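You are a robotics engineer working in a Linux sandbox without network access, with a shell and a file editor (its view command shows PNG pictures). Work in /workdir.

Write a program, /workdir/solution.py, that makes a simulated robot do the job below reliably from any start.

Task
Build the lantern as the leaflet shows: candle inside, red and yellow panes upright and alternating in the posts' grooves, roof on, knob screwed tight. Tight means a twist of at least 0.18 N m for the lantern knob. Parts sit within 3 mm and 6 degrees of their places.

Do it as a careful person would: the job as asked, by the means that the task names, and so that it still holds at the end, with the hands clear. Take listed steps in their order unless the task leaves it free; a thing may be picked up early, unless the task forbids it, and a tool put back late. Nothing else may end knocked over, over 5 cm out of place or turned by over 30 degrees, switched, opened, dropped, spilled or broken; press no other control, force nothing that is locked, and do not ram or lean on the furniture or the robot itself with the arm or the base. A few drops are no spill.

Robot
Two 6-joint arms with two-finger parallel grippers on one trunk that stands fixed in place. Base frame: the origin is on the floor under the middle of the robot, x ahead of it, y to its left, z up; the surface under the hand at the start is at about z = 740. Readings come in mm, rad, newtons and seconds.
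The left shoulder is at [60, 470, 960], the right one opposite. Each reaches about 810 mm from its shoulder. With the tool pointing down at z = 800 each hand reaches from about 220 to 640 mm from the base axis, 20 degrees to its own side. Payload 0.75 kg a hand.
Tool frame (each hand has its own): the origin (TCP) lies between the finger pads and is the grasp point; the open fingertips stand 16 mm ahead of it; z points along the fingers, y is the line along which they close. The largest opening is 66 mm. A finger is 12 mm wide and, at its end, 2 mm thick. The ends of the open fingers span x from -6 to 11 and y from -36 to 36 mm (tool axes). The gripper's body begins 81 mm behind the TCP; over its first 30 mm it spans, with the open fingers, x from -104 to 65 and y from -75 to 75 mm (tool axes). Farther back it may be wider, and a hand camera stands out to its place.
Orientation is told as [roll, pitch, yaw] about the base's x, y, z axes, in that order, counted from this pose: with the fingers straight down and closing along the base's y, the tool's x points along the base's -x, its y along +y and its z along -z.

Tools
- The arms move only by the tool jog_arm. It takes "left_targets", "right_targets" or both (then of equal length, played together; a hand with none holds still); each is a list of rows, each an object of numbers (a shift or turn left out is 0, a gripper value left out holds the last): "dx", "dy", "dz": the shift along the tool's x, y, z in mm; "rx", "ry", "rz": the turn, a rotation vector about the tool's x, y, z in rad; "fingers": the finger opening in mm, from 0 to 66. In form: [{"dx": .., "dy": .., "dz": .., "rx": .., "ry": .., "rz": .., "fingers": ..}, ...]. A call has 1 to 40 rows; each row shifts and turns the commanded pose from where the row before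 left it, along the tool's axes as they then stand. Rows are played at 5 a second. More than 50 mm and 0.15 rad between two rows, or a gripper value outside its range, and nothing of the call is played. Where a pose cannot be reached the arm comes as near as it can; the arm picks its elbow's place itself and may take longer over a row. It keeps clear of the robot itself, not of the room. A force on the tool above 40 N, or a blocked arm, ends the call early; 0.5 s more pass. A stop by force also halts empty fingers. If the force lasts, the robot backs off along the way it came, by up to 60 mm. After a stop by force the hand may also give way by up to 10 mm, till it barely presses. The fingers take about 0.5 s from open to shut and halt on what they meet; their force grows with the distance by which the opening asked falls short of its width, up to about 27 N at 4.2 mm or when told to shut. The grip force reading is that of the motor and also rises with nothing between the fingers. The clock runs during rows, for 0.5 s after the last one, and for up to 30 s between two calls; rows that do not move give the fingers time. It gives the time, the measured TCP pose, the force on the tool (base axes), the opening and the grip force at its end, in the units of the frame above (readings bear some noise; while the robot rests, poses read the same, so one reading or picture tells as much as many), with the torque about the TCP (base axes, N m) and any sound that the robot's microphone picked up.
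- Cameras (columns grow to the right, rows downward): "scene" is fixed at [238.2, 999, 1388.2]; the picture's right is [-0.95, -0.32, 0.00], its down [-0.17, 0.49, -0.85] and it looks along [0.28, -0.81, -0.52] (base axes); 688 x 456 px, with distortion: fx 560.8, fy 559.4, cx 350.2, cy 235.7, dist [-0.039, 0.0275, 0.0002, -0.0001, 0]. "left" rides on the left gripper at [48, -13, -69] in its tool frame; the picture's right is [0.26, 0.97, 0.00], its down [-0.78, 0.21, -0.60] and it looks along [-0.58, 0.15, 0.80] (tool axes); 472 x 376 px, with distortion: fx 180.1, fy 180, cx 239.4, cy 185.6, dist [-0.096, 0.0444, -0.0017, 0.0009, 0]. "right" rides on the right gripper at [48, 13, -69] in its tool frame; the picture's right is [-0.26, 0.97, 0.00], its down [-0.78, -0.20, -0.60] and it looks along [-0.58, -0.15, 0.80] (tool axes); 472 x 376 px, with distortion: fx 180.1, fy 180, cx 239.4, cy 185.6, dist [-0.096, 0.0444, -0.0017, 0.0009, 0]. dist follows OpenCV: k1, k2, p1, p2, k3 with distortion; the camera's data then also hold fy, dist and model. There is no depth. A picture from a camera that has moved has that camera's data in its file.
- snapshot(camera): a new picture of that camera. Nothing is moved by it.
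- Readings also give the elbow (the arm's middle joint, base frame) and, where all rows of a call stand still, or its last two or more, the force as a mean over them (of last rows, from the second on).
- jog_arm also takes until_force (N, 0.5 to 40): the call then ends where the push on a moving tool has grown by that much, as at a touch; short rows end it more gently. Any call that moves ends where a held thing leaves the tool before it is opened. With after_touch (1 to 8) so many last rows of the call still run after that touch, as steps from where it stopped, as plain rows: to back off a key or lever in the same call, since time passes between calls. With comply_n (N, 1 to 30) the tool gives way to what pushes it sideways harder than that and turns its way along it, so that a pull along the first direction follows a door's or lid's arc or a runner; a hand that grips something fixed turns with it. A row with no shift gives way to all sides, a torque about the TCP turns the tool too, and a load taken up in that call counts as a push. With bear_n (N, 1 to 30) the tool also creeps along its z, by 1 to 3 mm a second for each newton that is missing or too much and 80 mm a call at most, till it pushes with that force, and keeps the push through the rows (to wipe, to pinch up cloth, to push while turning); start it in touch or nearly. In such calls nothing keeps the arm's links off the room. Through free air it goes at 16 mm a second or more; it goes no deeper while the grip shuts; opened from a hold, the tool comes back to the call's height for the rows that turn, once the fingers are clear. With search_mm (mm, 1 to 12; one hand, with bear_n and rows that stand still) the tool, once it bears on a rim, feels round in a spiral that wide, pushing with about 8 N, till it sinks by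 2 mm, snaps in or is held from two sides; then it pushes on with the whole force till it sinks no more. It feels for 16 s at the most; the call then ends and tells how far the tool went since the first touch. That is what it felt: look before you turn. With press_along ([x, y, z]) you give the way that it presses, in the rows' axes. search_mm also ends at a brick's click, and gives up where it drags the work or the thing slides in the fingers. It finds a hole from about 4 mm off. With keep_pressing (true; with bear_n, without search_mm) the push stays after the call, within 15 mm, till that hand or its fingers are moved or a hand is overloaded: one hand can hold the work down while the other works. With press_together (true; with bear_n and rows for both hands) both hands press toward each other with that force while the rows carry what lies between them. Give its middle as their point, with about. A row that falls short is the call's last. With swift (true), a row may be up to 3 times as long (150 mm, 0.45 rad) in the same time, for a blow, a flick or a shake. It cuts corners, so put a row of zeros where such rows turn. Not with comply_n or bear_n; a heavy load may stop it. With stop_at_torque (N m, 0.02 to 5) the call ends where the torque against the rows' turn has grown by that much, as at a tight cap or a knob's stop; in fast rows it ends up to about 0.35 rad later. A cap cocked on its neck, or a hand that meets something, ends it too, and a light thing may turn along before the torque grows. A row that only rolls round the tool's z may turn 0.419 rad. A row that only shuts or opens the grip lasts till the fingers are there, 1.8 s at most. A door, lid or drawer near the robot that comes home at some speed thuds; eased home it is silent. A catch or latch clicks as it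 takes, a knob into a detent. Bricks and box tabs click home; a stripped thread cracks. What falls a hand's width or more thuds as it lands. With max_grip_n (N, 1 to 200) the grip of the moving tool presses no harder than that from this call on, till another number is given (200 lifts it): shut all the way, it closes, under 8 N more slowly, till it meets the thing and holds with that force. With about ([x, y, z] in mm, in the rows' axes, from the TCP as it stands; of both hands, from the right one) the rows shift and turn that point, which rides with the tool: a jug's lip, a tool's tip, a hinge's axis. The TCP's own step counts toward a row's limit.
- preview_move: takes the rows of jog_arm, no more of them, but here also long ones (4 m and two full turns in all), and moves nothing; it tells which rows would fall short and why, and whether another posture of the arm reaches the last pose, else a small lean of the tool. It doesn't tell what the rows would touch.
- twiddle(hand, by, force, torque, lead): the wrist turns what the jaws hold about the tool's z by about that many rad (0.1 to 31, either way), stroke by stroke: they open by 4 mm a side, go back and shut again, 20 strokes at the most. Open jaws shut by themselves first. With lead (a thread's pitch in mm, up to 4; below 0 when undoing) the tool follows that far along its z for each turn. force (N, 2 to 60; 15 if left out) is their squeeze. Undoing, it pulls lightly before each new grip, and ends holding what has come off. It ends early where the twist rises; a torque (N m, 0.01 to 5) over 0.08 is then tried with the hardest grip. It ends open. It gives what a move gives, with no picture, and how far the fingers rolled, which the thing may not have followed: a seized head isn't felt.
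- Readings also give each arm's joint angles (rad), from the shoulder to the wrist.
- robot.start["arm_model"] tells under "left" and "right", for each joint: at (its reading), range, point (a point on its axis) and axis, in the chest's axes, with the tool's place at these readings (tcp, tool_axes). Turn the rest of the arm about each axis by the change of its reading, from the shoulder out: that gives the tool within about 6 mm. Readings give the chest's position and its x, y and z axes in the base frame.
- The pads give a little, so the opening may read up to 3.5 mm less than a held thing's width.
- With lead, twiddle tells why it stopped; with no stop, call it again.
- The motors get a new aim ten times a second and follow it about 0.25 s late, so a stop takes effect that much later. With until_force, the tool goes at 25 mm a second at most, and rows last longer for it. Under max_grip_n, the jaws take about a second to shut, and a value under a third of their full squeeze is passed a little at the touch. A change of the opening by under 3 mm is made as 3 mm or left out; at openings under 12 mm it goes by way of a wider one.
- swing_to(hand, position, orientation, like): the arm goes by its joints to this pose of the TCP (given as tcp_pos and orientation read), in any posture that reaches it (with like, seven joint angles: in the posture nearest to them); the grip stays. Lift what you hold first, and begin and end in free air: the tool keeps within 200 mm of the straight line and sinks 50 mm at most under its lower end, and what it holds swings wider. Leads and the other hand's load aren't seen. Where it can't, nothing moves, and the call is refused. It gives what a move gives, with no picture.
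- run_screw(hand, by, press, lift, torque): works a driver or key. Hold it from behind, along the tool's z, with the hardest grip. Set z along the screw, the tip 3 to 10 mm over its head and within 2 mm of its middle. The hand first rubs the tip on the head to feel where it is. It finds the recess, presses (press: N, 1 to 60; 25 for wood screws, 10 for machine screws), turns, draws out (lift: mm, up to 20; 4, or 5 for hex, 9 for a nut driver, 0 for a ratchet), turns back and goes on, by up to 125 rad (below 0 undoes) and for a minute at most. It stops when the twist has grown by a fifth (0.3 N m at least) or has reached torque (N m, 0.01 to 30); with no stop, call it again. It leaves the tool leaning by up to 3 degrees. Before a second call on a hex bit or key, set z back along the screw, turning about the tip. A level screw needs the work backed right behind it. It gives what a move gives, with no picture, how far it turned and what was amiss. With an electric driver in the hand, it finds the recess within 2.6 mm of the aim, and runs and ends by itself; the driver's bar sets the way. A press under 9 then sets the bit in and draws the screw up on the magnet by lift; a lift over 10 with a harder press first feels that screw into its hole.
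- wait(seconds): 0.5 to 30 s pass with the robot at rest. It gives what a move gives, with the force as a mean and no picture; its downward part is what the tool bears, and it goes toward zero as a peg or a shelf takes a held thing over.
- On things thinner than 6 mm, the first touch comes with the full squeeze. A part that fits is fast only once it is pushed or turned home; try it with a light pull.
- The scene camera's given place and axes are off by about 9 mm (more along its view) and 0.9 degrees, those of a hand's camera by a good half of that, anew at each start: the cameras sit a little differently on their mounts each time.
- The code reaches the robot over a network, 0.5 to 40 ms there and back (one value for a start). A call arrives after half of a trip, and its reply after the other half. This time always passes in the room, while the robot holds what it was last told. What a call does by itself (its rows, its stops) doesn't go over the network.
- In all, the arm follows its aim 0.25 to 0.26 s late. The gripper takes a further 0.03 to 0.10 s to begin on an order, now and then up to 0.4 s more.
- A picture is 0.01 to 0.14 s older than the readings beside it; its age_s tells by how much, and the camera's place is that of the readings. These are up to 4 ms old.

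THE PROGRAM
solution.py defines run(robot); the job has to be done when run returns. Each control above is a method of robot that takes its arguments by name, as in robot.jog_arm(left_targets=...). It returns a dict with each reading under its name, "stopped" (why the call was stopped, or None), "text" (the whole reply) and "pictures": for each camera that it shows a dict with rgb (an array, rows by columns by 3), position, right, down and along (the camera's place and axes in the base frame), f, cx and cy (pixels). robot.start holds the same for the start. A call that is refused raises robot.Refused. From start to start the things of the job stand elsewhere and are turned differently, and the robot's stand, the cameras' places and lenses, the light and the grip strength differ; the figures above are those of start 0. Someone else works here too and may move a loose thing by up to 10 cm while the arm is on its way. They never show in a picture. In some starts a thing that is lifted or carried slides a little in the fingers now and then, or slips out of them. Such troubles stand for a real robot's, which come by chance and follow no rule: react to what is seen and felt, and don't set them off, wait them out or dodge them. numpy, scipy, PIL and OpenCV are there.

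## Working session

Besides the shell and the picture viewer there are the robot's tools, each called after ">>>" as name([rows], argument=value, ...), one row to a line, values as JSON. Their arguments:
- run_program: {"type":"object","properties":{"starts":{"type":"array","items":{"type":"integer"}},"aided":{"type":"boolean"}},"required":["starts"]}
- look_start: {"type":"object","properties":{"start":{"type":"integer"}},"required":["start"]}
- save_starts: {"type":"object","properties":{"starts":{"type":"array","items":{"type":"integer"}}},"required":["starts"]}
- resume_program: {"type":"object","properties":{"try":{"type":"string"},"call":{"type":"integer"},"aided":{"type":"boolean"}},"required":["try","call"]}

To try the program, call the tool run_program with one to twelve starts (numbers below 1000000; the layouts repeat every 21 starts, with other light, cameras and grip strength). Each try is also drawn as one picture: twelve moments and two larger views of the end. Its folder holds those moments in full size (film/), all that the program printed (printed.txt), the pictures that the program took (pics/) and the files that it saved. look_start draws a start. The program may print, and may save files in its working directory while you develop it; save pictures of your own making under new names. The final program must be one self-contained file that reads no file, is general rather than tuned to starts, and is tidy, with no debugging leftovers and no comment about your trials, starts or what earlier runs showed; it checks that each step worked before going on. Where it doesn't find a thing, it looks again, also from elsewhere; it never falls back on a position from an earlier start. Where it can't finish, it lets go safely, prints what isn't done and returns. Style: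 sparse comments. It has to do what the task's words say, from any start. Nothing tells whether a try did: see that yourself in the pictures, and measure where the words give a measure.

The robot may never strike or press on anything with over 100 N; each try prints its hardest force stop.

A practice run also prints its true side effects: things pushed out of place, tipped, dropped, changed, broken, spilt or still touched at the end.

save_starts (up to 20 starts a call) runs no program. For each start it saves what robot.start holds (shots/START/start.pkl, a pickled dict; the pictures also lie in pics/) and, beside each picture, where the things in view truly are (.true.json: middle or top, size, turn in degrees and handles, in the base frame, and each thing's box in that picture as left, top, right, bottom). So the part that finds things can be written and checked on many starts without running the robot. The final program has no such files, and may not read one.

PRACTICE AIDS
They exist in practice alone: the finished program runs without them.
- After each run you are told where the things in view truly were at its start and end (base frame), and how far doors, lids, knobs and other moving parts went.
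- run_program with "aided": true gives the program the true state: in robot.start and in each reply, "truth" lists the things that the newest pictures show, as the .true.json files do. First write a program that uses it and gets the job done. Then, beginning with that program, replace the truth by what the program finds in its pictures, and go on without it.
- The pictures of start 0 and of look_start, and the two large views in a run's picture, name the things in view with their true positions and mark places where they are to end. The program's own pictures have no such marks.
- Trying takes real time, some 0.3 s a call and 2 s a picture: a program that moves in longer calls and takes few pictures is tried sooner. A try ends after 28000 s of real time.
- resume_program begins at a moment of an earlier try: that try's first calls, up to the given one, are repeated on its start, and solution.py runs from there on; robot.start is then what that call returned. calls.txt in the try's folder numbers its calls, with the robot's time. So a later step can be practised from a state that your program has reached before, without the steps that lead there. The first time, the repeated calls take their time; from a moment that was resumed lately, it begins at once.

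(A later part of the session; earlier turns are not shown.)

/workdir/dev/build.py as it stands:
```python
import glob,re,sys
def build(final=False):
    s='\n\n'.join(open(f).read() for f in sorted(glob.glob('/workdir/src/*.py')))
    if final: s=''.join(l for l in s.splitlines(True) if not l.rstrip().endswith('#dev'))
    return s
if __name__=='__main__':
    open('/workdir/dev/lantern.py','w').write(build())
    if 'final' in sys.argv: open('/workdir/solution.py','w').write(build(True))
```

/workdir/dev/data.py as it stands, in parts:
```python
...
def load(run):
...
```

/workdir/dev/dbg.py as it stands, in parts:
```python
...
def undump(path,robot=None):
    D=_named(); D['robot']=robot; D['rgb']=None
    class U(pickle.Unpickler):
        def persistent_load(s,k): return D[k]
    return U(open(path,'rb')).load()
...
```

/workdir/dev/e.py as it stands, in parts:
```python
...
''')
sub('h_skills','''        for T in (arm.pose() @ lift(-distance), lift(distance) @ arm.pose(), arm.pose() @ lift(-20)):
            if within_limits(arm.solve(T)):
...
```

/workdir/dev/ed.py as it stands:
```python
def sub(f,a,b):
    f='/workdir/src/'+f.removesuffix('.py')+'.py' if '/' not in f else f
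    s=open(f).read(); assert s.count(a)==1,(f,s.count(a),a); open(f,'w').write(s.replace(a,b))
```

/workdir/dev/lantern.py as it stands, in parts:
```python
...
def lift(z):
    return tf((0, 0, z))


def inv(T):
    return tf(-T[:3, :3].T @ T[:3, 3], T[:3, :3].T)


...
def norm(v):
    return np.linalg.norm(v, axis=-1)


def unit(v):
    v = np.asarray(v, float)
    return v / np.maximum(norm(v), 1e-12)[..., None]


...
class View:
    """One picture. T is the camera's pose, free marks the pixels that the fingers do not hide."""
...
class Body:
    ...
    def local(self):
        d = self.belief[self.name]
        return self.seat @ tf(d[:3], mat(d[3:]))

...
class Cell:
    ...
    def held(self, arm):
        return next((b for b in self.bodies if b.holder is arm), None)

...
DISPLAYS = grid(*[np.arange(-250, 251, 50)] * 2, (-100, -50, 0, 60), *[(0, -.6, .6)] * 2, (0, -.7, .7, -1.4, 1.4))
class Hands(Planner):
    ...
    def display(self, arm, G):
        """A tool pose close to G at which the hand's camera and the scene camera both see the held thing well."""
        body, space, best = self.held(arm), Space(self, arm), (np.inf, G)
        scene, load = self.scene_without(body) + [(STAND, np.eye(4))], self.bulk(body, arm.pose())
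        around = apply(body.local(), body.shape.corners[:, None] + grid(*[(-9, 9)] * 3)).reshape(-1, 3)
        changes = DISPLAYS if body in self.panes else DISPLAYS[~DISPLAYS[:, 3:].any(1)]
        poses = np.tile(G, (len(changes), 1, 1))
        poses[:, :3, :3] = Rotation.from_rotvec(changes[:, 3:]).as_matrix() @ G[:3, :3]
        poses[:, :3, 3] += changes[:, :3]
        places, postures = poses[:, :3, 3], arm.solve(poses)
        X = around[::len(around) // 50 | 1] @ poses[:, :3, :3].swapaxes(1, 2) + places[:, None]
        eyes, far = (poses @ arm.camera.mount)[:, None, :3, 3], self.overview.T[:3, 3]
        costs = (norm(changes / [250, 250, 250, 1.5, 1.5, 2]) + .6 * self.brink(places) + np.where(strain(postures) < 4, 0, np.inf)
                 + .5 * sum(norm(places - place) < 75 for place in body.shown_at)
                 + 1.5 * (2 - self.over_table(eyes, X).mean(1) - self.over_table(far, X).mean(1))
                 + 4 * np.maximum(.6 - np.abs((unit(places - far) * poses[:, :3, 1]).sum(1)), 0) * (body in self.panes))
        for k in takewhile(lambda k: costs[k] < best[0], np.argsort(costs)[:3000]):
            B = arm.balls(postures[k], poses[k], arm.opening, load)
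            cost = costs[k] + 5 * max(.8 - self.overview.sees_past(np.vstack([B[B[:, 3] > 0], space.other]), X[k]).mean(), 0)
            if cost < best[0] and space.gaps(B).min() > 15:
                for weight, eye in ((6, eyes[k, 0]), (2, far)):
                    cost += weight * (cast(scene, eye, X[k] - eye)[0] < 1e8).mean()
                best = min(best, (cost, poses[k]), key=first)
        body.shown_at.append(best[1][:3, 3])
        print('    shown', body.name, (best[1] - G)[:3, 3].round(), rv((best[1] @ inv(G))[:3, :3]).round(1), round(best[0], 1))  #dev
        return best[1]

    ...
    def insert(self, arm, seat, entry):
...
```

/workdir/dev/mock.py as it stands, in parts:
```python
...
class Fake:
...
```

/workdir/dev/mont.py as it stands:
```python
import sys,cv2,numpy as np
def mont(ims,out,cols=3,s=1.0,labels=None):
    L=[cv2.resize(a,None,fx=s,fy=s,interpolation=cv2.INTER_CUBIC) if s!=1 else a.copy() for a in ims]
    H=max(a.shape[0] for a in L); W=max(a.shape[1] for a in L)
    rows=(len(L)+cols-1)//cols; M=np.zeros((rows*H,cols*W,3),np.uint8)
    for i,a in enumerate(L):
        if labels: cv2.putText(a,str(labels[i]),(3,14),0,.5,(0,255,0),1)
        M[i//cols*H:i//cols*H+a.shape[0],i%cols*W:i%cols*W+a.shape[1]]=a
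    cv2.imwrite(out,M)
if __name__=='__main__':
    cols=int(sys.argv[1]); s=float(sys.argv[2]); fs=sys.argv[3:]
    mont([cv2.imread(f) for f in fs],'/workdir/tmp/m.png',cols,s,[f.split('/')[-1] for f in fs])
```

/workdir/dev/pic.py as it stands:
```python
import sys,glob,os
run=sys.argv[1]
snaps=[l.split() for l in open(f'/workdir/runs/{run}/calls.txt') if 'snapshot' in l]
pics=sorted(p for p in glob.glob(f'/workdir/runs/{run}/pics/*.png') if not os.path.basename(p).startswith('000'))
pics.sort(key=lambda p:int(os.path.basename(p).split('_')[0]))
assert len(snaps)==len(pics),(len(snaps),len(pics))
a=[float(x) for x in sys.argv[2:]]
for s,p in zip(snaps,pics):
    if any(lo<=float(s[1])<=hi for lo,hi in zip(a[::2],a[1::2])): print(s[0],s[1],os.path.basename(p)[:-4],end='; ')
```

```bash
cd /workdir && python3 dev/pic.py 058_start92 338 340 364 366 456 460 545 547 599 601 639 641 694 696 726 728; ls runs/058_start92/ov | wc -l; ls runs/058_start92/ov | sed -n '100,104p'; cat src/d_arm.py | sed -n 1,252p
```

```text
228 457.1 255_left; 313 599.0 340_left; 277
0260_left.jpg
0260_scene.jpg
0262_left.jpg
0268_left.jpg
0268_scene.jpg
# ---------------------------------------------------------------- the arms

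UPPER_ARM, FOREARM, HAND = np.array([59.55, 0, 300.0]), 300.0, 199.7
FRICTION = np.array([3.3, 11, 7, 1.5, 1.5, 5]) * 1e-3
LADEN_FRICTION, LADEN_SAG = np.array([[1, 1.6, 1.7, 1, 1, 1], [1, 2.1, 1.9, 4.5, 3.5, 1]])
JITTER = np.array([1.2, 1.5, 1.8, 2.5, 2.5, 2.5]) * 1e-3
LOW = np.array([-3.0, -1.7, .3, -3.0, .1, -2.95])
HIGH = np.array([3.0, 1.205, 2.9, 3.0, 2.14, 2.95])
PINCH, TIP = np.array([[3.5, 0, 10], [3.5, 0, 16]])


def within_limits(q):
    return ((q > LOW) & (q < HIGH)).all()


def balls(lo, hi, r):
    """Rows of x, y, z and radius that fill a box."""
    counts = np.ceil((np.subtract(hi, lo) - 2 * r) / (1.4 * r) - .01).astype(int) + 1
    X = grid(*[np.linspace(a + r, b - r, n) if n > 1 else [(a + b) / 2] for a, b, n in zip(lo, hi, counts)])
    return np.c_[X, np.full(len(X), r)]


def finger_balls(z):
    x0, x1, y0, y1 = (np.interp(z, (-85, -48, -14, 16), v) for v in (
        (-26, -26, -12, -1.4), (36, 26, 14.4, 8.5), (0, 5, 3, 0), (26, 31, 14.8, 2.4)))
    r = (y1 - y0) / 2
    return [(x, y0 + r, z, r) for x in np.linspace(x0 + r, x1 - r, 3)]


FINGER_BALLS = np.vstack([finger_balls(z) for z in (14.5, 9, 2, -7, -18, -31, -46, -66)])
HAND_BALLS = np.vstack([
    balls((-31, -78, -103), (38, 78, -78), 12.5), balls((-36, -30, -205), (33, 30, -100), 30),
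    balls((-109, -27, -138), (-50, 27, -78), 14), balls((34, -26, -90), (68, 26, -59), 12), (0, 0, -HAND, 48)])


def hand_balls(opening):
    finger = FINGER_BALLS + [0, opening / 2, 0, 0]
    return np.vstack([finger, finger * [1, -1, 1, 1], HAND_BALLS])


class Camera:
    """A camera on a hand or in the room, with the unknown error of its mount."""

    def __init__(self, belief, name, arm, told, sigma):
        self.belief, self.name, self.arm, self.mount = belief, name, arm, told
        belief.reset(name + ' camera', sigma)

    def pose(self):
        d = self.belief[self.name + ' camera']
        T = self.mount @ tf(d[:3], mat(d[3:]))
        return T if self.arm is None else self.arm.pose() @ T

    def names(self):
        return [self.name + ' camera'] + ([] if self.arm is None else self.arm.names())


class Arm:
    """One arm. Joint vectors are readings; poses are true ones, as far as the belief knows them."""

    def __init__(self, robot, belief, name):
        self.robot, self.belief, self.name = robot, belief, name
        self.side = 1 if name == 'left' else -1
        self.signs = np.array([-self.side, 1, 1, -self.side, 1, -self.side])
        model, chest = robot.start['arm_model'][name], robot.start['chest position']
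        self.shoulder = np.round(np.add(model['point'][1], chest))
        belief.reset(name + ' zeros', [.02, .012, .012, .06, .05, .06])
        belief.reset(name + ' stand', [9, 7, 4, .004, .004])
        self.command, self.lag, self.way, self.laden = None, np.zeros((2, 6)), np.zeros(6), False
        self.read(robot.start)
        told = View(robot.start['pictures'][name]).told
        self.camera = Camera(belief, name, self, inv(self.chain(self.q)) @ told, [4, 4, 8, .008, .008, .008])
        self.tips = {side: Body(belief, f'{name} finger {side}', FINGERTIPS[side]) for side in (1, -1)}

    def chain(self, q):
        upper = rz(q[0]) @ ry(q[1])
        fore = upper @ ry(q[2])
        R = fore @ rz(q[3]) @ ry(q[4]) @ rz(q[5])
        return tf(self.shoulder + upper @ UPPER_ARM + fore[:, 2] * FOREARM + R[:, 2] * HAND, R)

    def unchain(self, T):
        """The joint angles for a tool pose, or a stack of them, with the elbow up; NaN out of reach."""
        x, y, z = (T[..., :3, 3] - T[..., :3, 2] * HAND - self.shoulder).T
        upper, crook = norm(UPPER_ARM), np.arctan2(UPPER_ARM[0], UPPER_ARM[2])
        cos = (x * x + y * y + z * z - upper ** 2 - FOREARM ** 2) / (2 * upper * FOREARM)
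        bend, pan = np.arccos(np.where(np.abs(cos) > 1, np.nan, cos)), np.arctan2(y, x)
        slant = np.arctan2(np.hypot(x, y), z) + np.arctan2(upper * np.sin(bend), FOREARM + upper * np.cos(bend))
        X, Y, Z = T[..., 0, :3].T, T[..., 1, :3].T, T[..., 2, :3].T
        X, Y = X * np.cos(pan) + Y * np.sin(pan), Y * np.cos(pan) - X * np.sin(pan)
        X, Z = X * np.cos(slant) - Z * np.sin(slant), Z * np.cos(slant) + X * np.sin(slant)
        return np.array([pan, slant - bend - crook, bend + crook, np.arctan2(Y[2], X[2]),
                         np.arctan2(np.hypot(X[2], Y[2]), Z[2]), np.arctan2(Z[1], -Z[0])]).T

    def stand(self):
        d = self.belief[self.name + ' stand']
        return tf(self.shoulder + d[:3], rx(d[3]) @ ry(d[4])) @ tf(-self.shoulder)

    def pose_at(self, q):
        return self.stand() @ self.chain(q + self.belief[self.name + ' zeros'] + self.belief[self.name + ' jitter'])

    def pose(self):
        return self.pose_at(self.q)

    def names(self):
        return [self.name + part for part in (' zeros', ' stand', ' jitter')]

    def solve(self, T):
        """The readings at which the tool truly has the pose T."""
        return self.unchain(inv(self.stand()) @ T) - self.belief[self.name + ' zeros'] - self.belief[self.name + ' jitter']

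    def joints_for(self, T):
        q = self.solve(T)
        if not within_limits(q):
            raise Trouble(f'the {self.name} arm cannot reach a pose')
        return q

    def balls(self, q, T, opening, load=()):
        """The arm as balls in the room, with the points of a load given in the tool's frame."""
        B = np.vstack([hand_balls(opening), np.c_[np.reshape(load, (-1, 3)), np.zeros(len(load))]])
        elbow = self.shoulder + rz(q[0]) @ ry(q[1]) @ UPPER_ARM
        links = np.vstack([np.linspace(self.shoulder, elbow, 6), np.linspace(elbow, apply(T, (0, 0, -HAND)), 8)[1:-1]])
        return np.vstack([np.c_[apply(T, B[:, :3]), B[:, 3]], np.c_[links, np.full(len(links), 45)]])

    def read(self, reply):
        q = np.array(reply[self.name + '_joint angles'], float)[[0, 1, 3, 4, 5, 6]] * self.signs
        roll, pitch, yaw = reply[self.name + '_orientation']
        other = self.unchain(tf(reply[self.name + '_tcp_pos'], rz(yaw) @ ry(pitch) @ rx(roll) @ DOWN))
        self.q = (q + other) / 2 if np.abs(other - q).max() < .008 else q
        self.opening = reply[self.name + '_grip_width']
        self.reply = reply
        self.belief.reset(self.name + ' jitter', JITTER)

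    def sag(self, q):
        """How far each joint's aim has to lead for the arm's own weight and, when laden, that of the base."""
        upper, fore = np.sin(q[1] + .2), np.sin(q[1] + q[2])
        forearm = rz(q[0]) @ ry(q[1] + q[2])
        load = np.cross(self.chain(q)[:3, 2], -UP)
        pitch, roll, wrist = load @ forearm[:, 1], load @ forearm[:, 2], load @ (forearm @ rz(q[3]))[:, 1]
        own = -1e-3 * np.array([0, 14 * upper + 8 * fore + 3 * pitch, 13 * fore + 2 * pitch, 6 * roll, 6 * wrist, 0])
        return own * (LADEN_SAG if self.laden else 1)

    def overreach(self, T):
        """By how many mm the hand, at a tool pose or a stack of them, is too far out to lift the base with ease."""
        weight = T[..., :2, 3] - .6 * HAND * T[..., :2, 2]
        return np.maximum(norm(weight - self.shoulder[:2]) + (915 - T[..., 2, 3]) / 8 - 540, 0)

    def aim_for(self, q, way):
        lag = np.where(way > 0, self.lag[0], np.where(way < 0, self.lag[1], self.lag.mean(0)))
        return q + self.sag(q) + way * FRICTION * (LADEN_FRICTION if self.laden else 1) + lag

    def take_over(self):
        """At the start and after a stop, gives the arm an aim that is known, close to where it stands."""
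        if self.command is not None:
            return
        self.command = self.q + self.sag(self.q)
        T = self.chain(self.command)
        like = np.insert(self.command * self.signs, 2, 0)
        with suppress(self.robot.Refused):
            self.read(self.robot.swing_to(
                hand=self.name, position=T[:3, 3].tolist(), like=like.tolist(),
                orientation=Rotation.from_matrix(T[:3, :3] @ DOWN).as_euler('xyz').tolist()))

    def send(self, aims, fingers=None, **options):
        """Plays a list of joint aims. Returns why it was stopped, if it was."""
        self.take_over()
        rows, last = [], self.command
        for aim in aims:
            A, B = self.chain(last), self.chain(aim)
            d = twist(A, B)
            count = int(max(norm(d[:3]) / 46, norm(d[3:]) / .14)) + 1
            for k in range(count):
                step = inv(self.chain(last + (aim - last) * k / count)) @ self.chain(last + (aim - last) * (k + 1) / count)
                rows.append(dict(zip(('dx', 'dy', 'dz', 'rx', 'ry', 'rz'), np.r_[step[:3, 3], rv(step[:3, :3])].tolist())))
            last = aim
        if fingers is not None:
            rows[0]['fingers'] = float(fingers)
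        self.command = last
        return self.play(rows, **options)

    def play(self, rows, **options):
        for k in range(0, len(rows), 40):
            reply = self.robot.jog_arm(**{self.name + '_targets': rows[k:k + 40]}, **options)
            self.read(reply)
            if reply['stopped'] or 'out of reach' in reply['text']:
                self.command = None
                return reply['stopped'] or 'out of reach'
        if 'bear_n' in options:
            self.command = None
        return None

    def roll(self, angle, step, **options):
        """Turns the hand about its own axis and nothing else."""
        self.take_over()
        count = int(abs(angle) / step) + 1
        self.command = self.command + [0, 0, 0, 0, 0, angle]
        self.way[5] = np.sign(angle)
        return self.play([{'rz': float(angle / count)}] * count, **options)

    def follow(self, path, fingers=None, learn=.3, **options):
        """Goes through a list of joint vectors, one a row, leading each joint by its friction."""
        aims, last, way = [], self.q, np.zeros(6)
        for k, q in enumerate(path):
            ahead = path[min(k + 1, len(path) - 1)] - last
            moving = np.abs(ahead) > 1.2e-3
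            way = np.where(moving, np.sign(ahead), way)
            last = np.where(moving, q, last)
            aims.append(self.aim_for(q, way))
        start, self.way = self.q, way
        stopped = self.send(aims, fingers, **options)
        if learn and not stopped:
            miss = np.clip(path[-1] - self.q, -.01, .01) * (np.abs(self.q - start) > 3e-3)
            self.lag += learn * miss * np.array([way > 0, way < 0])
        return stopped

    def move(self, poses, step=30, **options):
        """Goes straight from pose to pose, slowing down at the last."""
        line = [self.pose()]
        for T in poses:
            start, d = line[-1], twist(line[-1], T)
            count = int(max(norm(d[:3]) / step, norm(d[3:]) / .13)) + 1
            line += [between(start, T, (k + 1) / count) for k in range(count)]
        line[-1:] = [between(*line[-2:], share) for share in (.7, .92, 1)]
        path = [*np.clip(self.solve(np.array(line[1:-1])), LOW, HIGH), self.joints_for(line[-1])]
        if not np.abs(np.diff([self.q, *path], axis=0)).max() < .6:
            raise Trouble(f'the wrist of the {self.name} arm would flip')
        return self.follow(path, **options)

    def settle(self, T, point=(0, 0, 0), within=1.0, tries=9, height=2.0):
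        """Nudges the tool until its point lies within so many mm, sideways, of where the pose T has it."""
        self.take_over()
        goal = self.joints_for(T)
        for attempt in range(tries):
            miss = apply(self.pose_at(goal), point) - apply(self.pose(), point)
            gap, slant = goal - self.q, norm(twist(self.pose(), self.pose_at(goal))[3:])
            if max(norm(miss[:2]) / within, abs(miss[2]) / height, slant / .015) < max(attempt / 3, 1):
                return True
            way = np.sign(gap) * (np.abs(gap) > np.array([1, 2, 2.5, 1.5, 2, 5]) * 1e-3)
            aim = np.where(way == 0, self.command,
                           np.where(way == self.way, self.command + .8 * gap, self.aim_for(goal - .2 * gap, way)))
            self.way = np.where(way == 0, self.way, way)
            if self.send([aim]):
                break
        return False

    def grip(self, opening):
        self.take_over()
        return self.send([self.command] * 3, opening)

    def push(self):
        return self.reply[self.name + '_wrist_force'][2]

    def torque(self):
        return self.reply[self.name + '_moment'][2]
```

```bash
cd /workdir && python3 dev/pic.py 058_start92 336 339 362 365 540 546 633 640 690 695 722 727; grep -n "def hook" -A28 dev/dbg.py; sed -n 1,75p src/c_vision.py
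```

```text
153 337.5 179_left; 167 363.1 193_left; 281 541.5 308_left; 283 543.5 310_left; 333 633.0 360_left; 335 634.8 362_left; 337 637.1 364_left; 365 692.9 392_left; 381 725.4 408_left; 27:def hook(rec,quiet=False):
28-    os.makedirs('ov',exist_ok=True); ab=LN.absorb
29-    def absorb(belief,view,camera,bodies,backdrop):
30-        bodies=list(bodies); ab(belief,view,camera,bodies,backdrop)
31-        for b,E in view.outlines.items(): E.final=view.project(apply(b.pose(),E.X))
32-        if not bodies or 'finger' in bodies[0].name: return
33-        cv2.imwrite(f'ov/{rec.n:04d}_{camera.name}.jpg',draw(view,3),[1,88])
34-        if not quiet: print(f'  [{rec.n} {camera.name}]',' '.join(f"{b.name.replace(' ','')}:{b.fit:.2f}/{b.points}" for b in bodies if b.points))
35-    LN.absorb=absorb
36-def from_truth(c,T,s=10):
37-    def one(n): return [t for t in T if n in t['name']]
38-    sg=[s,s,0,0,0,s/100]
39-    for b,n in ((c.base,'base'),(c.roof,'roof'),(c.candle,'candle')):
40-        t=one(n)[0]; b.put(None,flat(*t['centre'][:2],np.radians(t['yaw'])),sg if n!='candle' else [s,s,0,0,0,0])
41-    t=one('knob')[0]; c.knob.put(None,flat(*t['centre'][:2],np.radians(t['yaw']),754)@turn(ry(np.pi/2))@lift(-20),[0,s,s,.2,0,0])
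42-    ts=one('post'); c.post_rack.put(None,flat(*np.mean([t['centre'][:2] for t in ts],0),np.radians(ts[0]['yaw'])),sg)
43-    for k,p in enumerate(c.posts): p.put(c.post_rack,tf((25*(1-2*(k//3)),55*(k%3-1),22.)),[.2,.2,0,.005,.005,.02])
44-    ts=one('pane'); c.pane_rack.put(None,flat(*np.mean([t['centre'][:2] for t in ts],0),np.radians(ts[0]['yaw']))@tf((0,2.8,0)),sg)
45-    for k,p in enumerate(c.panes): p.put(c.pane_rack,tf((93*(k%3-1),32*(2*(k//3)-1),8.),rx(.052)),[.4,.3,0,.01,.002,.005])
46-    for k,p in enumerate(c.panes): p.shape=PANES[RED if k%2 else YELLOW]
47-    X=np.vstack([apply(b.pose(),b.shape.corners) for b in c.bodies])[:,:2]; c.span=np.array([X.min(0),X.max(0)])
48-def _named():
49-    D={n:getattr(LN,n) for n in ('BASE','ROOF','CANDLE','KNOB','POST_RACK','PANE_RACK','POST')}
50-    D.update({f'pane{k}':v for k,v in enumerate(PANES.values())}); D.update({f'tip{k}':v for k,v in FINGERTIPS.items()})
51-    for n in dir(LN):
52-        if n.endswith('_HANDLING'): D.update({f'{n}{k}':h for k,h in enumerate(getattr(LN,n).holds)})
53-    return D
54-def dump(c,path,extra=None):
55-    ids={id(v):k for k,v in _named().items()}; ids[id(c.robot)]='robot'
# ---------------------------------------------------------------- pictures

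TONE = np.array([[.3, .9, .5], [.4, -.9, .5], [.3, 0, -1]], np.float32)


class View:
    """One picture. T is the camera's pose, free marks the pixels that the fingers do not hide."""

    def __init__(self, picture):
        self.rgb = np.asarray(picture['rgb'])[..., :3]
        self.height, self.width = self.rgb.shape[:2]
        self.f = np.array([picture['f'], picture.get('fy', picture['f'])], float)
        self.centre = np.array([picture['cx'], picture['cy']], float)
        self.dist = np.asarray(picture.get('dist', np.zeros(5)), float)
        u, _, v = np.linalg.svd(np.c_[picture['right'], picture['down'], picture['along']])
        self.told = tf(picture['position'], u @ v)
        self.T = self.told
        pixels = self.rgb.reshape(-1, 3)[::7].astype(float)
        bright = pixels.max(1)
        pale = pixels[(pixels.min(1) > .75 * bright) & (bright >= np.percentile(bright, 70))]
        white = np.median(pale, 0) if len(pale) > 50 else np.full(3, 200.0)
        self.img = (self.rgb / np.maximum(white, 120)).astype(np.float32)
        self.tone = self.img @ TONE
        self.free = np.ones((self.height, self.width), bool)
        self.blurs, self.outlines, self.camera, self.reading = {}, {}, None, None

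    def blurred(self, blur):
        if blur not in self.blurs:
            self.blurs[blur] = cv2.GaussianBlur(self.tone, (0, 0), blur)
        return self.blurs[blur]

    def project(self, X):
        P = apply(inv(self.T), X)
        z = np.maximum(P[..., 2], 1.0)
        x, y = P[..., 0] / z, P[..., 1] / z
        r = np.minimum(x * x + y * y, 4)
        k1, k2, p1, p2, k3 = self.dist
        g = 1 + r * (k1 + r * (k2 + r * k3))
        uv = np.stack([x * g + 2 * p1 * x * y + p2 * (r + 2 * x * x),
                       y * g + p1 * (r + 2 * y * y) + 2 * p2 * x * y], -1)
        return np.where(P[..., 2:] > 10, uv * self.f + self.centre, -1e4)

    def rays(self, uv):
        K = np.array([[self.f[0], 0, self.centre[0]], [0, self.f[1], self.centre[1]], [0, 0, 1]])
        xy = cv2.undistortPointsIter(np.asarray(uv, float).reshape(-1, 1, 2), K, self.dist, None, None, (3, 30, 1e-4))
        return np.c_[xy[:, 0], np.ones(len(xy))] @ self.T[:3, :3].T

    def sees(self, uv):
        u, v = uv[..., 0], uv[..., 1]
        inside = (u > 3) & (u < self.width - 4) & (v > 3) & (v < self.height - 4)
        return inside & self.free[np.clip(v + .5, 0, self.height - 1).astype(int),
                                  np.clip(u + .5, 0, self.width - 1).astype(int)]

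    def render(self, scene):
        """The depth and the colour that a scene would have in this picture."""
        us, vs = np.arange(1, self.width + 2, 3), np.arange(1, self.height + 2, 3)
        layers = np.column_stack(cast(scene, self.T[:3, 3], self.rays(grid(us, vs)))).astype(np.float32)
        image = layers.reshape(len(us), len(vs), 4).swapaxes(0, 1).repeat(3, 0).repeat(3, 1)[:self.height, :self.width]
        return image[..., 0], image[..., 1:]

    def hide(self, scene):
        self.free = self.free & (cv2.erode(self.render(scene)[0], np.ones((7, 7))) > 1e8)

    def hide_balls(self, B):
        mask = np.zeros(self.free.shape, np.uint8)
        depth = apply(inv(self.T), B[:, :3])[:, 2]
        for uv, z, r in zip(self.project(B[:, :3]), depth, B[:, 3]):
            if z > r and np.abs(uv).max() < 1500:
                cv2.circle(mask, tuple(np.round(uv).astype(int).tolist()), int(1.15 * r / z * self.f[0] + 3), 1, -1)
        self.free = self.free & (mask == 0)

    def sees_past(self, B, X):
        """Which points are in the picture and not in line with one of some balls."""
        to_balls = B[:, :3] - self.T[:3, 3]
        misses = norm(to_balls)[:, None] ** 2 - (to_balls @ unit(X - self.T[:3, 3]).T) ** 2
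```

```bash
cd /workdir && python3 - <<'E'
import cv2,sys,numpy as np
sys.path.insert(0,'dev')
from mont import mont
R='runs/058_start92/'
ims=[];L=[]
for n,p in ((153,179),(283,310),(365,392)):
    o=cv2.imread(R+f'ov/{n:04d}_left.jpg'); ims.append(o[0:690,420:1110]); L.append(n)
for n,p in ((153,179),(283,310),(365,392)):
    o=cv2.imread(R+f'pics/{p}_left.png')[50:150,190:290]; o=(255*(o/255.)**.6).astype(np.uint8); ims.append(cv2.resize(o,(690,690),interpolation=cv2.INTER_CUBIC)); L.append(n)
mont(ims,'tmp/m.png',3,.85,L)
E
```

```text
(no output)
```

View /workdir/tmp/m.png

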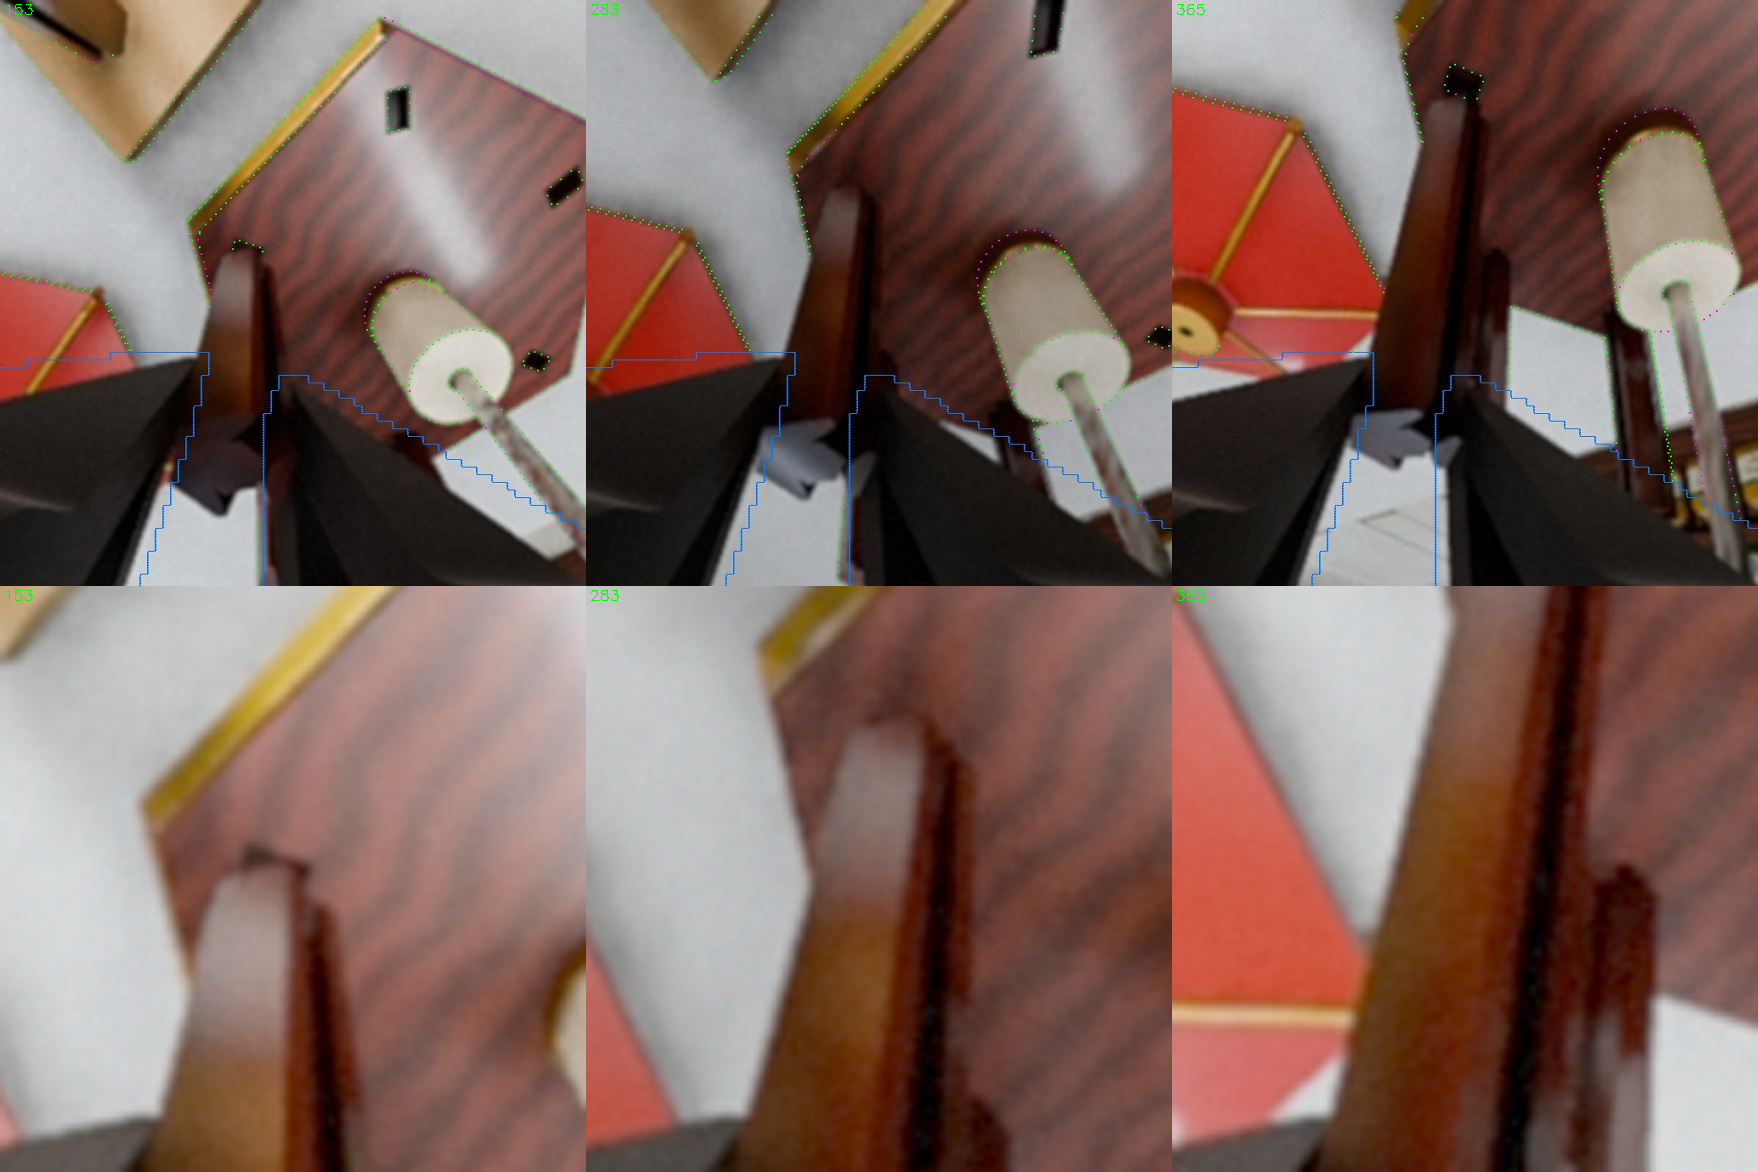

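```bash
cd /workdir && cat dev/resume.py dev/ins.py; ls runs/058_start92/ck | tr '\n' ' '; grep -n "^def sp" -A12 dev/dbg.py; grep "STEP" runs/058_start92/out.txt | head -12
```

```text
import os; os.environ['OMP_NUM_THREADS']=os.environ['OPENBLAS_NUM_THREADS']='1'
import sys,shutil; sys.path.insert(0,'/workdir/dev')
from dbg import *
CK,UNTIL='033_start33/ck/c81.pkl','candle'
def run(robot):
    rec=Rec(robot); hook(rec,True); dumps(rec); out=sys.stdout; sys.stdout=open('out.txt','w',buffering=1); Arm.laden=False
    c=undump('/workdir/runs/'+CK,rec)[0]; un=Job.undone
    c.overview=View(pickle.load(open('/workdir/runs/'+CK.split('/')[0]+'/log.pkl','rb'))[0][2]['pictures']['scene'])
    Job.undone=lambda s: un(s) if UNTIL in un(s) and rec.n<110 else []
    try: c.build()
    except Exception as e: print('EXC',repr(e))
    finally: rec.save(); sys.stdout=out
"""true tip offsets (seat axes) beside the estimates of out.txt: ins.py RUN t0 t1"""
import sys,pickle,re,numpy as np
run,t0,t1=sys.argv[1],int(sys.argv[2]),int(sys.argv[3])
L=pickle.load(open(f'/workdir/runs/{run}/log.pkl','rb')); J=[(n,r) for n,(c,k,r) in enumerate(L) if 'left_tcp_pos' in r]
base=None; B={}
for n,(c,k,r) in enumerate(L):
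    for t in r.get('truth') or ():
        if 'base' in t['name']: base=t
    B[n]=base
for l in open(f'/workdir/runs/{run}/out.txt'):
    if l.startswith('fetch'): name=l.split()[1]; head=l.strip()
    m=re.search(r' t=(\d+) tip=(\[.*?\]) rot=(\[.*?\]) (Fz=\S+)',l)
    if l.startswith('   insp') : insp=l.strip()
    if m and t0<=int(m[1])<=t1:
        if head: print(head); head=None
        if insp: print('  ',insp); insp=None
        n,r=min(J,key=lambda x:abs(x[1]['time']-int(m[1])-.0)); b=B[n]; H=np.array(r['left_tcp_pos'])
        T=[t for t in r['truth'] if name in t['name'] and 'holder' not in t['name']]
        s=''
        if T:
            t=min(T,key=lambda t:np.linalg.norm(t['centre']-H)); d=np.subtract(t['centre'],b['centre']); a=np.degrees(np.arctan2(d[1],d[0]))-b['yaw']
            pane=name=='pane'; da=((a+(0 if pane else 30))%60)-30; rad=np.hypot(*d[:2])
            s=f"true rad={rad-(62.35 if pane else 72):.1f} tan={np.radians(da)*rad:.1f} z={t['centre'][2]-(824 if pane else 817):.0f} yaw={(t['yaw']-b['yaw']+30)%60-30:.0f} tilt={t['tilt']}"
        print(f"   {l.split()[0]:5s} n={n} {' '.join(m[2].split())} {m[4]} | {s}")
    elif not m and 'insp' not in l: insp=insp if 'insp' in dir() else None
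c106.pkl c133.pkl c233.pkl c318.pkl c35.pkl c389.pkl c421.pkl c446.pkl c476.pkl c517.pkl c53.pkl c54.pkl c557.pkl c600.pkl c637.pkl c670.pkl c704.pkl c729.pkl c741.pkl c768.pkl c77.pkl r231.pkl r316.pkl r594.pkl r732.pkl s105.pkl s108.pkl s110.pkl s116.pkl s119.pkl s122.pkl s125.pkl s132.pkl s135.pkl s137.pkl s144.pkl s147.pkl s150.pkl s153.pkl s158.pkl s161.pkl s164.pkl s167.pkl s172.pkl s175.pkl s178.pkl s181.pkl s186.pkl s189.pkl s192.pkl s195.pkl s197.pkl s199.pkl s204.pkl s207.pkl s212.pkl s215.pkl s218.pkl s223.pkl s226.pkl s228.pkl s235.pkl s238.pkl s241.pkl s244.pkl s246.pkl s248.pkl s253.pkl s256.pkl s259.pkl s262.pkl s267.pkl s270.pkl s273.pkl s278.pkl s281.pkl s283.pkl s288.pkl s291.pkl s293.pkl s295.pkl s300.pkl s303.pkl s305.pkl s310.pkl s313.pkl s320.pkl s323.pkl s325.pkl s330.pkl s333.pkl s335.pkl s337.pkl s342.pkl s345.pkl s347.pkl s349.pkl s354.pkl s357.pkl s362.pkl s365.pkl s370.pkl s373.pkl s378.pkl s38.pkl s381.pkl s388.pkl s391.pkl s393.pkl s40.pkl s400.pkl s403.pkl s406.pkl s409.pkl s411.pkl s413.pkl s420.pkl s424.pkl s426.pkl s433.pkl s436.pkl s438.pkl s44.pkl s445.pkl s448.pkl s450.pkl s457.pkl s460.pkl s463.pkl s466.pkl s468.pkl s475.pkl s478.pkl s48.pkl s480.pkl s489.pkl s491.pkl s493.pkl s505.pkl s508.pkl s516.pkl s52.pkl s520.pkl s522.pkl s530.pkl s533.pkl s535.pkl s545.pkl s548.pkl s556.pkl s559.pkl s561.pkl s567.pkl s570.pkl s572.pkl s58.pkl s583.pkl s586.pkl s594.pkl s60.pkl s602.pkl s604.pkl s610.pkl s613.pkl s615.pkl s623.pkl s626.pkl s628.pkl s636.pkl s639.pkl s641.pkl s647.pkl s650.pkl s652.pkl s658.pkl s661.pkl s669.pkl s67.pkl s672.pkl s674.pkl s680.pkl s682.pkl s684.pkl s69.pkl s690.pkl s693.pkl s695.pkl s703.pkl s707.pkl s709.pkl s715.pkl s718.pkl s728.pkl s732.pkl s744.pkl s746.pkl s751.pkl s753.pkl s755.pkl s76.pkl s761.pkl s767.pkl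 s774.pkl s784.pkl s792.pkl s80.pkl s800.pkl s808.pkl s816.pkl s82.pkl s826.pkl s834.pkl s843.pkl s89.pkl s92.pkl s95.pkl s98.pkl 77:def sp(c,body,seat,tag):
78-    tip=(0,0,-TENON*(body in c.posts))
79-    D=inv(c.base.pose()@seat)@body.pose(); a=body.holder; r=a.reply
80-    x=f" inhand={(c.belief[body.name]*[1,1,1,57,57,57]).round(1)} fit={body.fit:.2f}/{body.points}"
81-    if tag=='inspected': return print('   insp'+x)
82-    print(f"   {tag:8s} t={r['time']:.0f} tip={(apply(D,tip)-tip).round(1)} rot={(rv(D[:3,:3])*57.3).round(1)} Fz={r[a.name+'_wrist_force'][2]}"+(x if tag[:4]=='over' and not body.name.startswith(('post','pane')) else ''))
83-LN.st=st; LN.sp=sp; LN.tb=tb
84-def near(rec,c,body):
85-    n=body.name.split()[0]; m=body.middle(); L=sorted(rec.true(n),key=lambda t:norm(t[0]-m)); print('   TRUE',body.name,L[:1],'est',m.round(1),round(np.degrees(yaw_of(body.pose()))))
86-def calibrate(c):
87-    big=[c.base,c.roof,c.post_rack,c.pane_rack]
88-    for a,R in ((c.left,c.post_rack),(c.right,c.pane_rack)):
89-        p=R.pose()[:3,3]; d=p[:2]-a.shoulder[:2]; h=np.arctan2(d[1],d[0]); p=np.r_[a.shoulder[:2]+unit(d)*min(norm(d),430),1020]
STEP arrange call 35
STEP arrange call 53
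STEP mount_candle call 54
STEP mount_post call 77
STEP mount_post call 106
STEP mount_post call 133
STEP mount_post call 233
STEP mount_post call 318
STEP mount_post call 389
STEP mount_post call 421
STEP mount_post call 446
STEP mount_pane call 476
```

```bash
cd /workdir/dev && python3 - <<'E'
from ed import *
sub('h_skills',"""        changes = DISPLAYS if body in self.panes else DISPLAYS[~DISPLAYS[:, 3:].any(1)]
        poses = np.tile(G, (len(changes), 1, 1))
        poses[:, :3, :3] = Rotation.from_rotvec(changes[:, 3:]).as_matrix() @ G[:3, :3]
        poses[:, :3, 3] += changes[:, :3]
""","""        poses = np.tile(G, (len(DISPLAYS), 1, 1))
        poses[:, :3, :3] = Rotation.from_rotvec(DISPLAYS[:, 3:]).as_matrix() @ G[:3, :3]
        poses[:, :3, 3] += DISPLAYS[:, :3]
""")
sub('h_skills',"norm(changes / [250","norm(DISPLAYS / [250")
sub('h_skills',"""                 + 4 * np.maximum(.6 - np.abs((unit(places - far) * poses[:, :3, 1]).sum(1)), 0) * (body in self.panes))
""","""                 + (4 * edge_on if body in self.panes else DISPLAYS[:, 3:].any(1)))
""")
sub('h_skills',"""        costs = (norm(DISPLAYS""","""        edge_on = np.maximum(.6 - np.abs((unit(places - far) * poses[:, :3, 1]).sum(1)), 0)
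        costs = (norm(DISPLAYS""")
E
cd .. && python3 dev/build.py && cd dev && cat > m17.py <<'E'
from mock import *
for run,ks in (('058_start92',(89,116,144,400,457)),):
    ov=View(pickle.load(open(f'/workdir/runs/{run}/log.pkl','rb'))[0][2]['pictures']['scene'])
    for k in ks:
        c=undump(f'/workdir/runs/{run}/ck/s{k}.pkl',Fake(None))[0]; c.overview=ov; b=c.held(c.left); b.shown_at=[]
        G=lift(32)@c.plan.target@inv(b.local())
        for i in range(3):
            t=time.time(); c.display(c.left,G); 
        print(k,round(time.time()-t,1))
E
python3 m17.py; grep -n "shown_at" ../src/*.py | cut -c1-160
```

```text
    shown post 2 [  0. 100. -50.] [-0.6 -0.6 -0. ] 2.5
    shown post 2 [100. 100. -50.] [-0.6  0.  -0. ] 2.6
    shown post 2 [100. 100.  60.] [-0.6 -0.6 -0. ] 2.6
89 1.0
    shown post 0 [150. -50.   0.] [0.6 0.  0. ] 2.6
    shown post 0 [150.   0.  60.] [ 0.6  0.  -0.7] 2.7
    shown post 0 [150. 100.   0.] [-0.6 -0.   0.7] 2.8
116 1.0
    shown post 1 [ 150. -100.    0.] [-0.6 -0.  -0.7] 2.7
    shown post 1 [ 100. -200.   60.] [-0.6 -0.  -0.7] 2.9
    shown post 1 [150. 150. -50.] [-0.6 -0.6  0. ] 2.9
144 1.6
    shown post 3 [150. 100.  60.] [-0.6 -0.   0.7] 2.9
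    shown post 3 [200. 100.   0.] [-0.6 -0.   0.7] 2.9
    shown post 3 [150.  50. -50.] [-0.6 -0.6 -0. ] 2.9
400 1.0
    shown post 4 [150. 100. -50.] [-0.6 -0.6  0. ] 2.9
    shown post 4 [250. 100. -50.] [-0.6  0.  -0. ] 2.9
    shown post 4 [200. 150.   0.] [-0.6 -0.6  0. ] 3.0
457 1.1
../src/c_vision.py:208:        self.leans, self.shown_at, self.seen_from = [], [], []
../src/h_skills.py:167:                 + .5 * sum(norm(places - place) < 75 for place in body.shown_at)
../src/h_skills.py:177:        body.shown_at.append(best[1][:3, 3])
../src/h_skills.py:186:            views = self.sight(arm, body, scale=min(len(body.shown_at), 2), aside=True)
```

```bash
cd /workdir && sed -i "s#^CK,UNTIL=.*#CK,UNTIL='058_start92/ck/c77.pkl','posts'#; s/rec.n<110/rec.n<300/" dev/resume.py && cp dev/resume.py solution.py && sed -n 75,80p runs/058_start92/calls.txt
```

```text
75 205.7 s jog_arm
76 205.7 s snapshot
77 206.4 s snapshot
78 216.0 s jog_arm
79 219.1 s jog_arm
80 219.1 s snapshot
```

>>> resume_program(try="058_start92", call=77, aided=true)

```text
start 92: the program ran to its end; ended at 822 s after 304 calls; force stops 0; side effects: none; picture: runs/059_start92/film.png
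truly, at the start (base frame, mm): lantern base middle [614.0, 88.0, 840.0], turned 76.0 degrees; battery candle middle [466.0, 112.0, 775.0], turned 41.0 degrees; lantern post middle [392.0, 338.0, 811.0], turned -180.0 degrees; lantern post middle [392.0, 283.0, 811.0], turned -180.0 degrees; lantern post middle [392.0, 228.0, 811.0], turned -180.0 degrees; lantern post middle [442.0, 338.0, 811.0], turned -180.0 degrees; lantern post middle [442.0, 283.0, 811.0], turned -180.0 degrees; lantern post middle [442.0, 228.0, 811.0], turned -180.0 degrees; yellow lantern pane middle [469.0, -148.0, 802.0], turned -73.0 degrees; red lantern pane middle [497.0, -237.0, 802.0], turned -73.0 degrees; yellow lantern pane middle [525.0, -325.0, 802.0], turned -73.0 degrees; red lantern pane middle [530.0, -129.0, 802.0], turned -73.0 degrees; yellow lantern pane middle [558.0, -217.0, 802.0], turned -73.0 degrees; red lantern pane middle [586.0, -306.0, 802.0], turned -73.0 degrees; lantern roof middle [622.0, 402.0, 768.0], turned 5.0 degrees; lantern knob middle [417.0, -14.0, 754.0], turned -67.0 degrees
truly, at the end (base frame, mm): lantern base middle [418.0, 486.0, 840.0], turned 60.0 degrees; battery candle middle [419.0, 485.0, 805.0], turned -70.0 degrees; lantern post middle [392.0, 283.0, 811.0], turned -180.0 degrees; lantern post middle [491.0, 485.0, 817.0], turned 1.0 degrees; lantern post middle [442.0, 338.0, 811.0], turned -180.0 degrees; lantern post middle [442.0, 283.0, 811.0], turned -180.0 degrees; lantern post middle [442.0, 228.0, 811.0], turned -180.0 degrees; yellow lantern pane middle [469.0, -148.0, 802.0], turned -73.0 degrees; red lantern pane middle [497.0, -237.0, 802.0], turned -73.0 degrees; yellow lantern pane middle [525.0, -325.0, 802.0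], turned -73.0 degrees; red lantern pane middle [530.0, -129.0, 802.0], turned -73.0 degrees; yellow lantern pane middle [558.0, -217.0, 802.0], turned -73.0 degrees; red lantern pane middle [586.0, -306.0, 802.0], turned -73.0 degrees; lantern roof middle [622.0, 402.0, 768.0], turned 5.0 degrees; lantern knob middle [417.0, -14.0, 754.0], turned -67.0 degrees; post holder middle [417.0, 283.0, 752.0], turned -90.0 degrees
```

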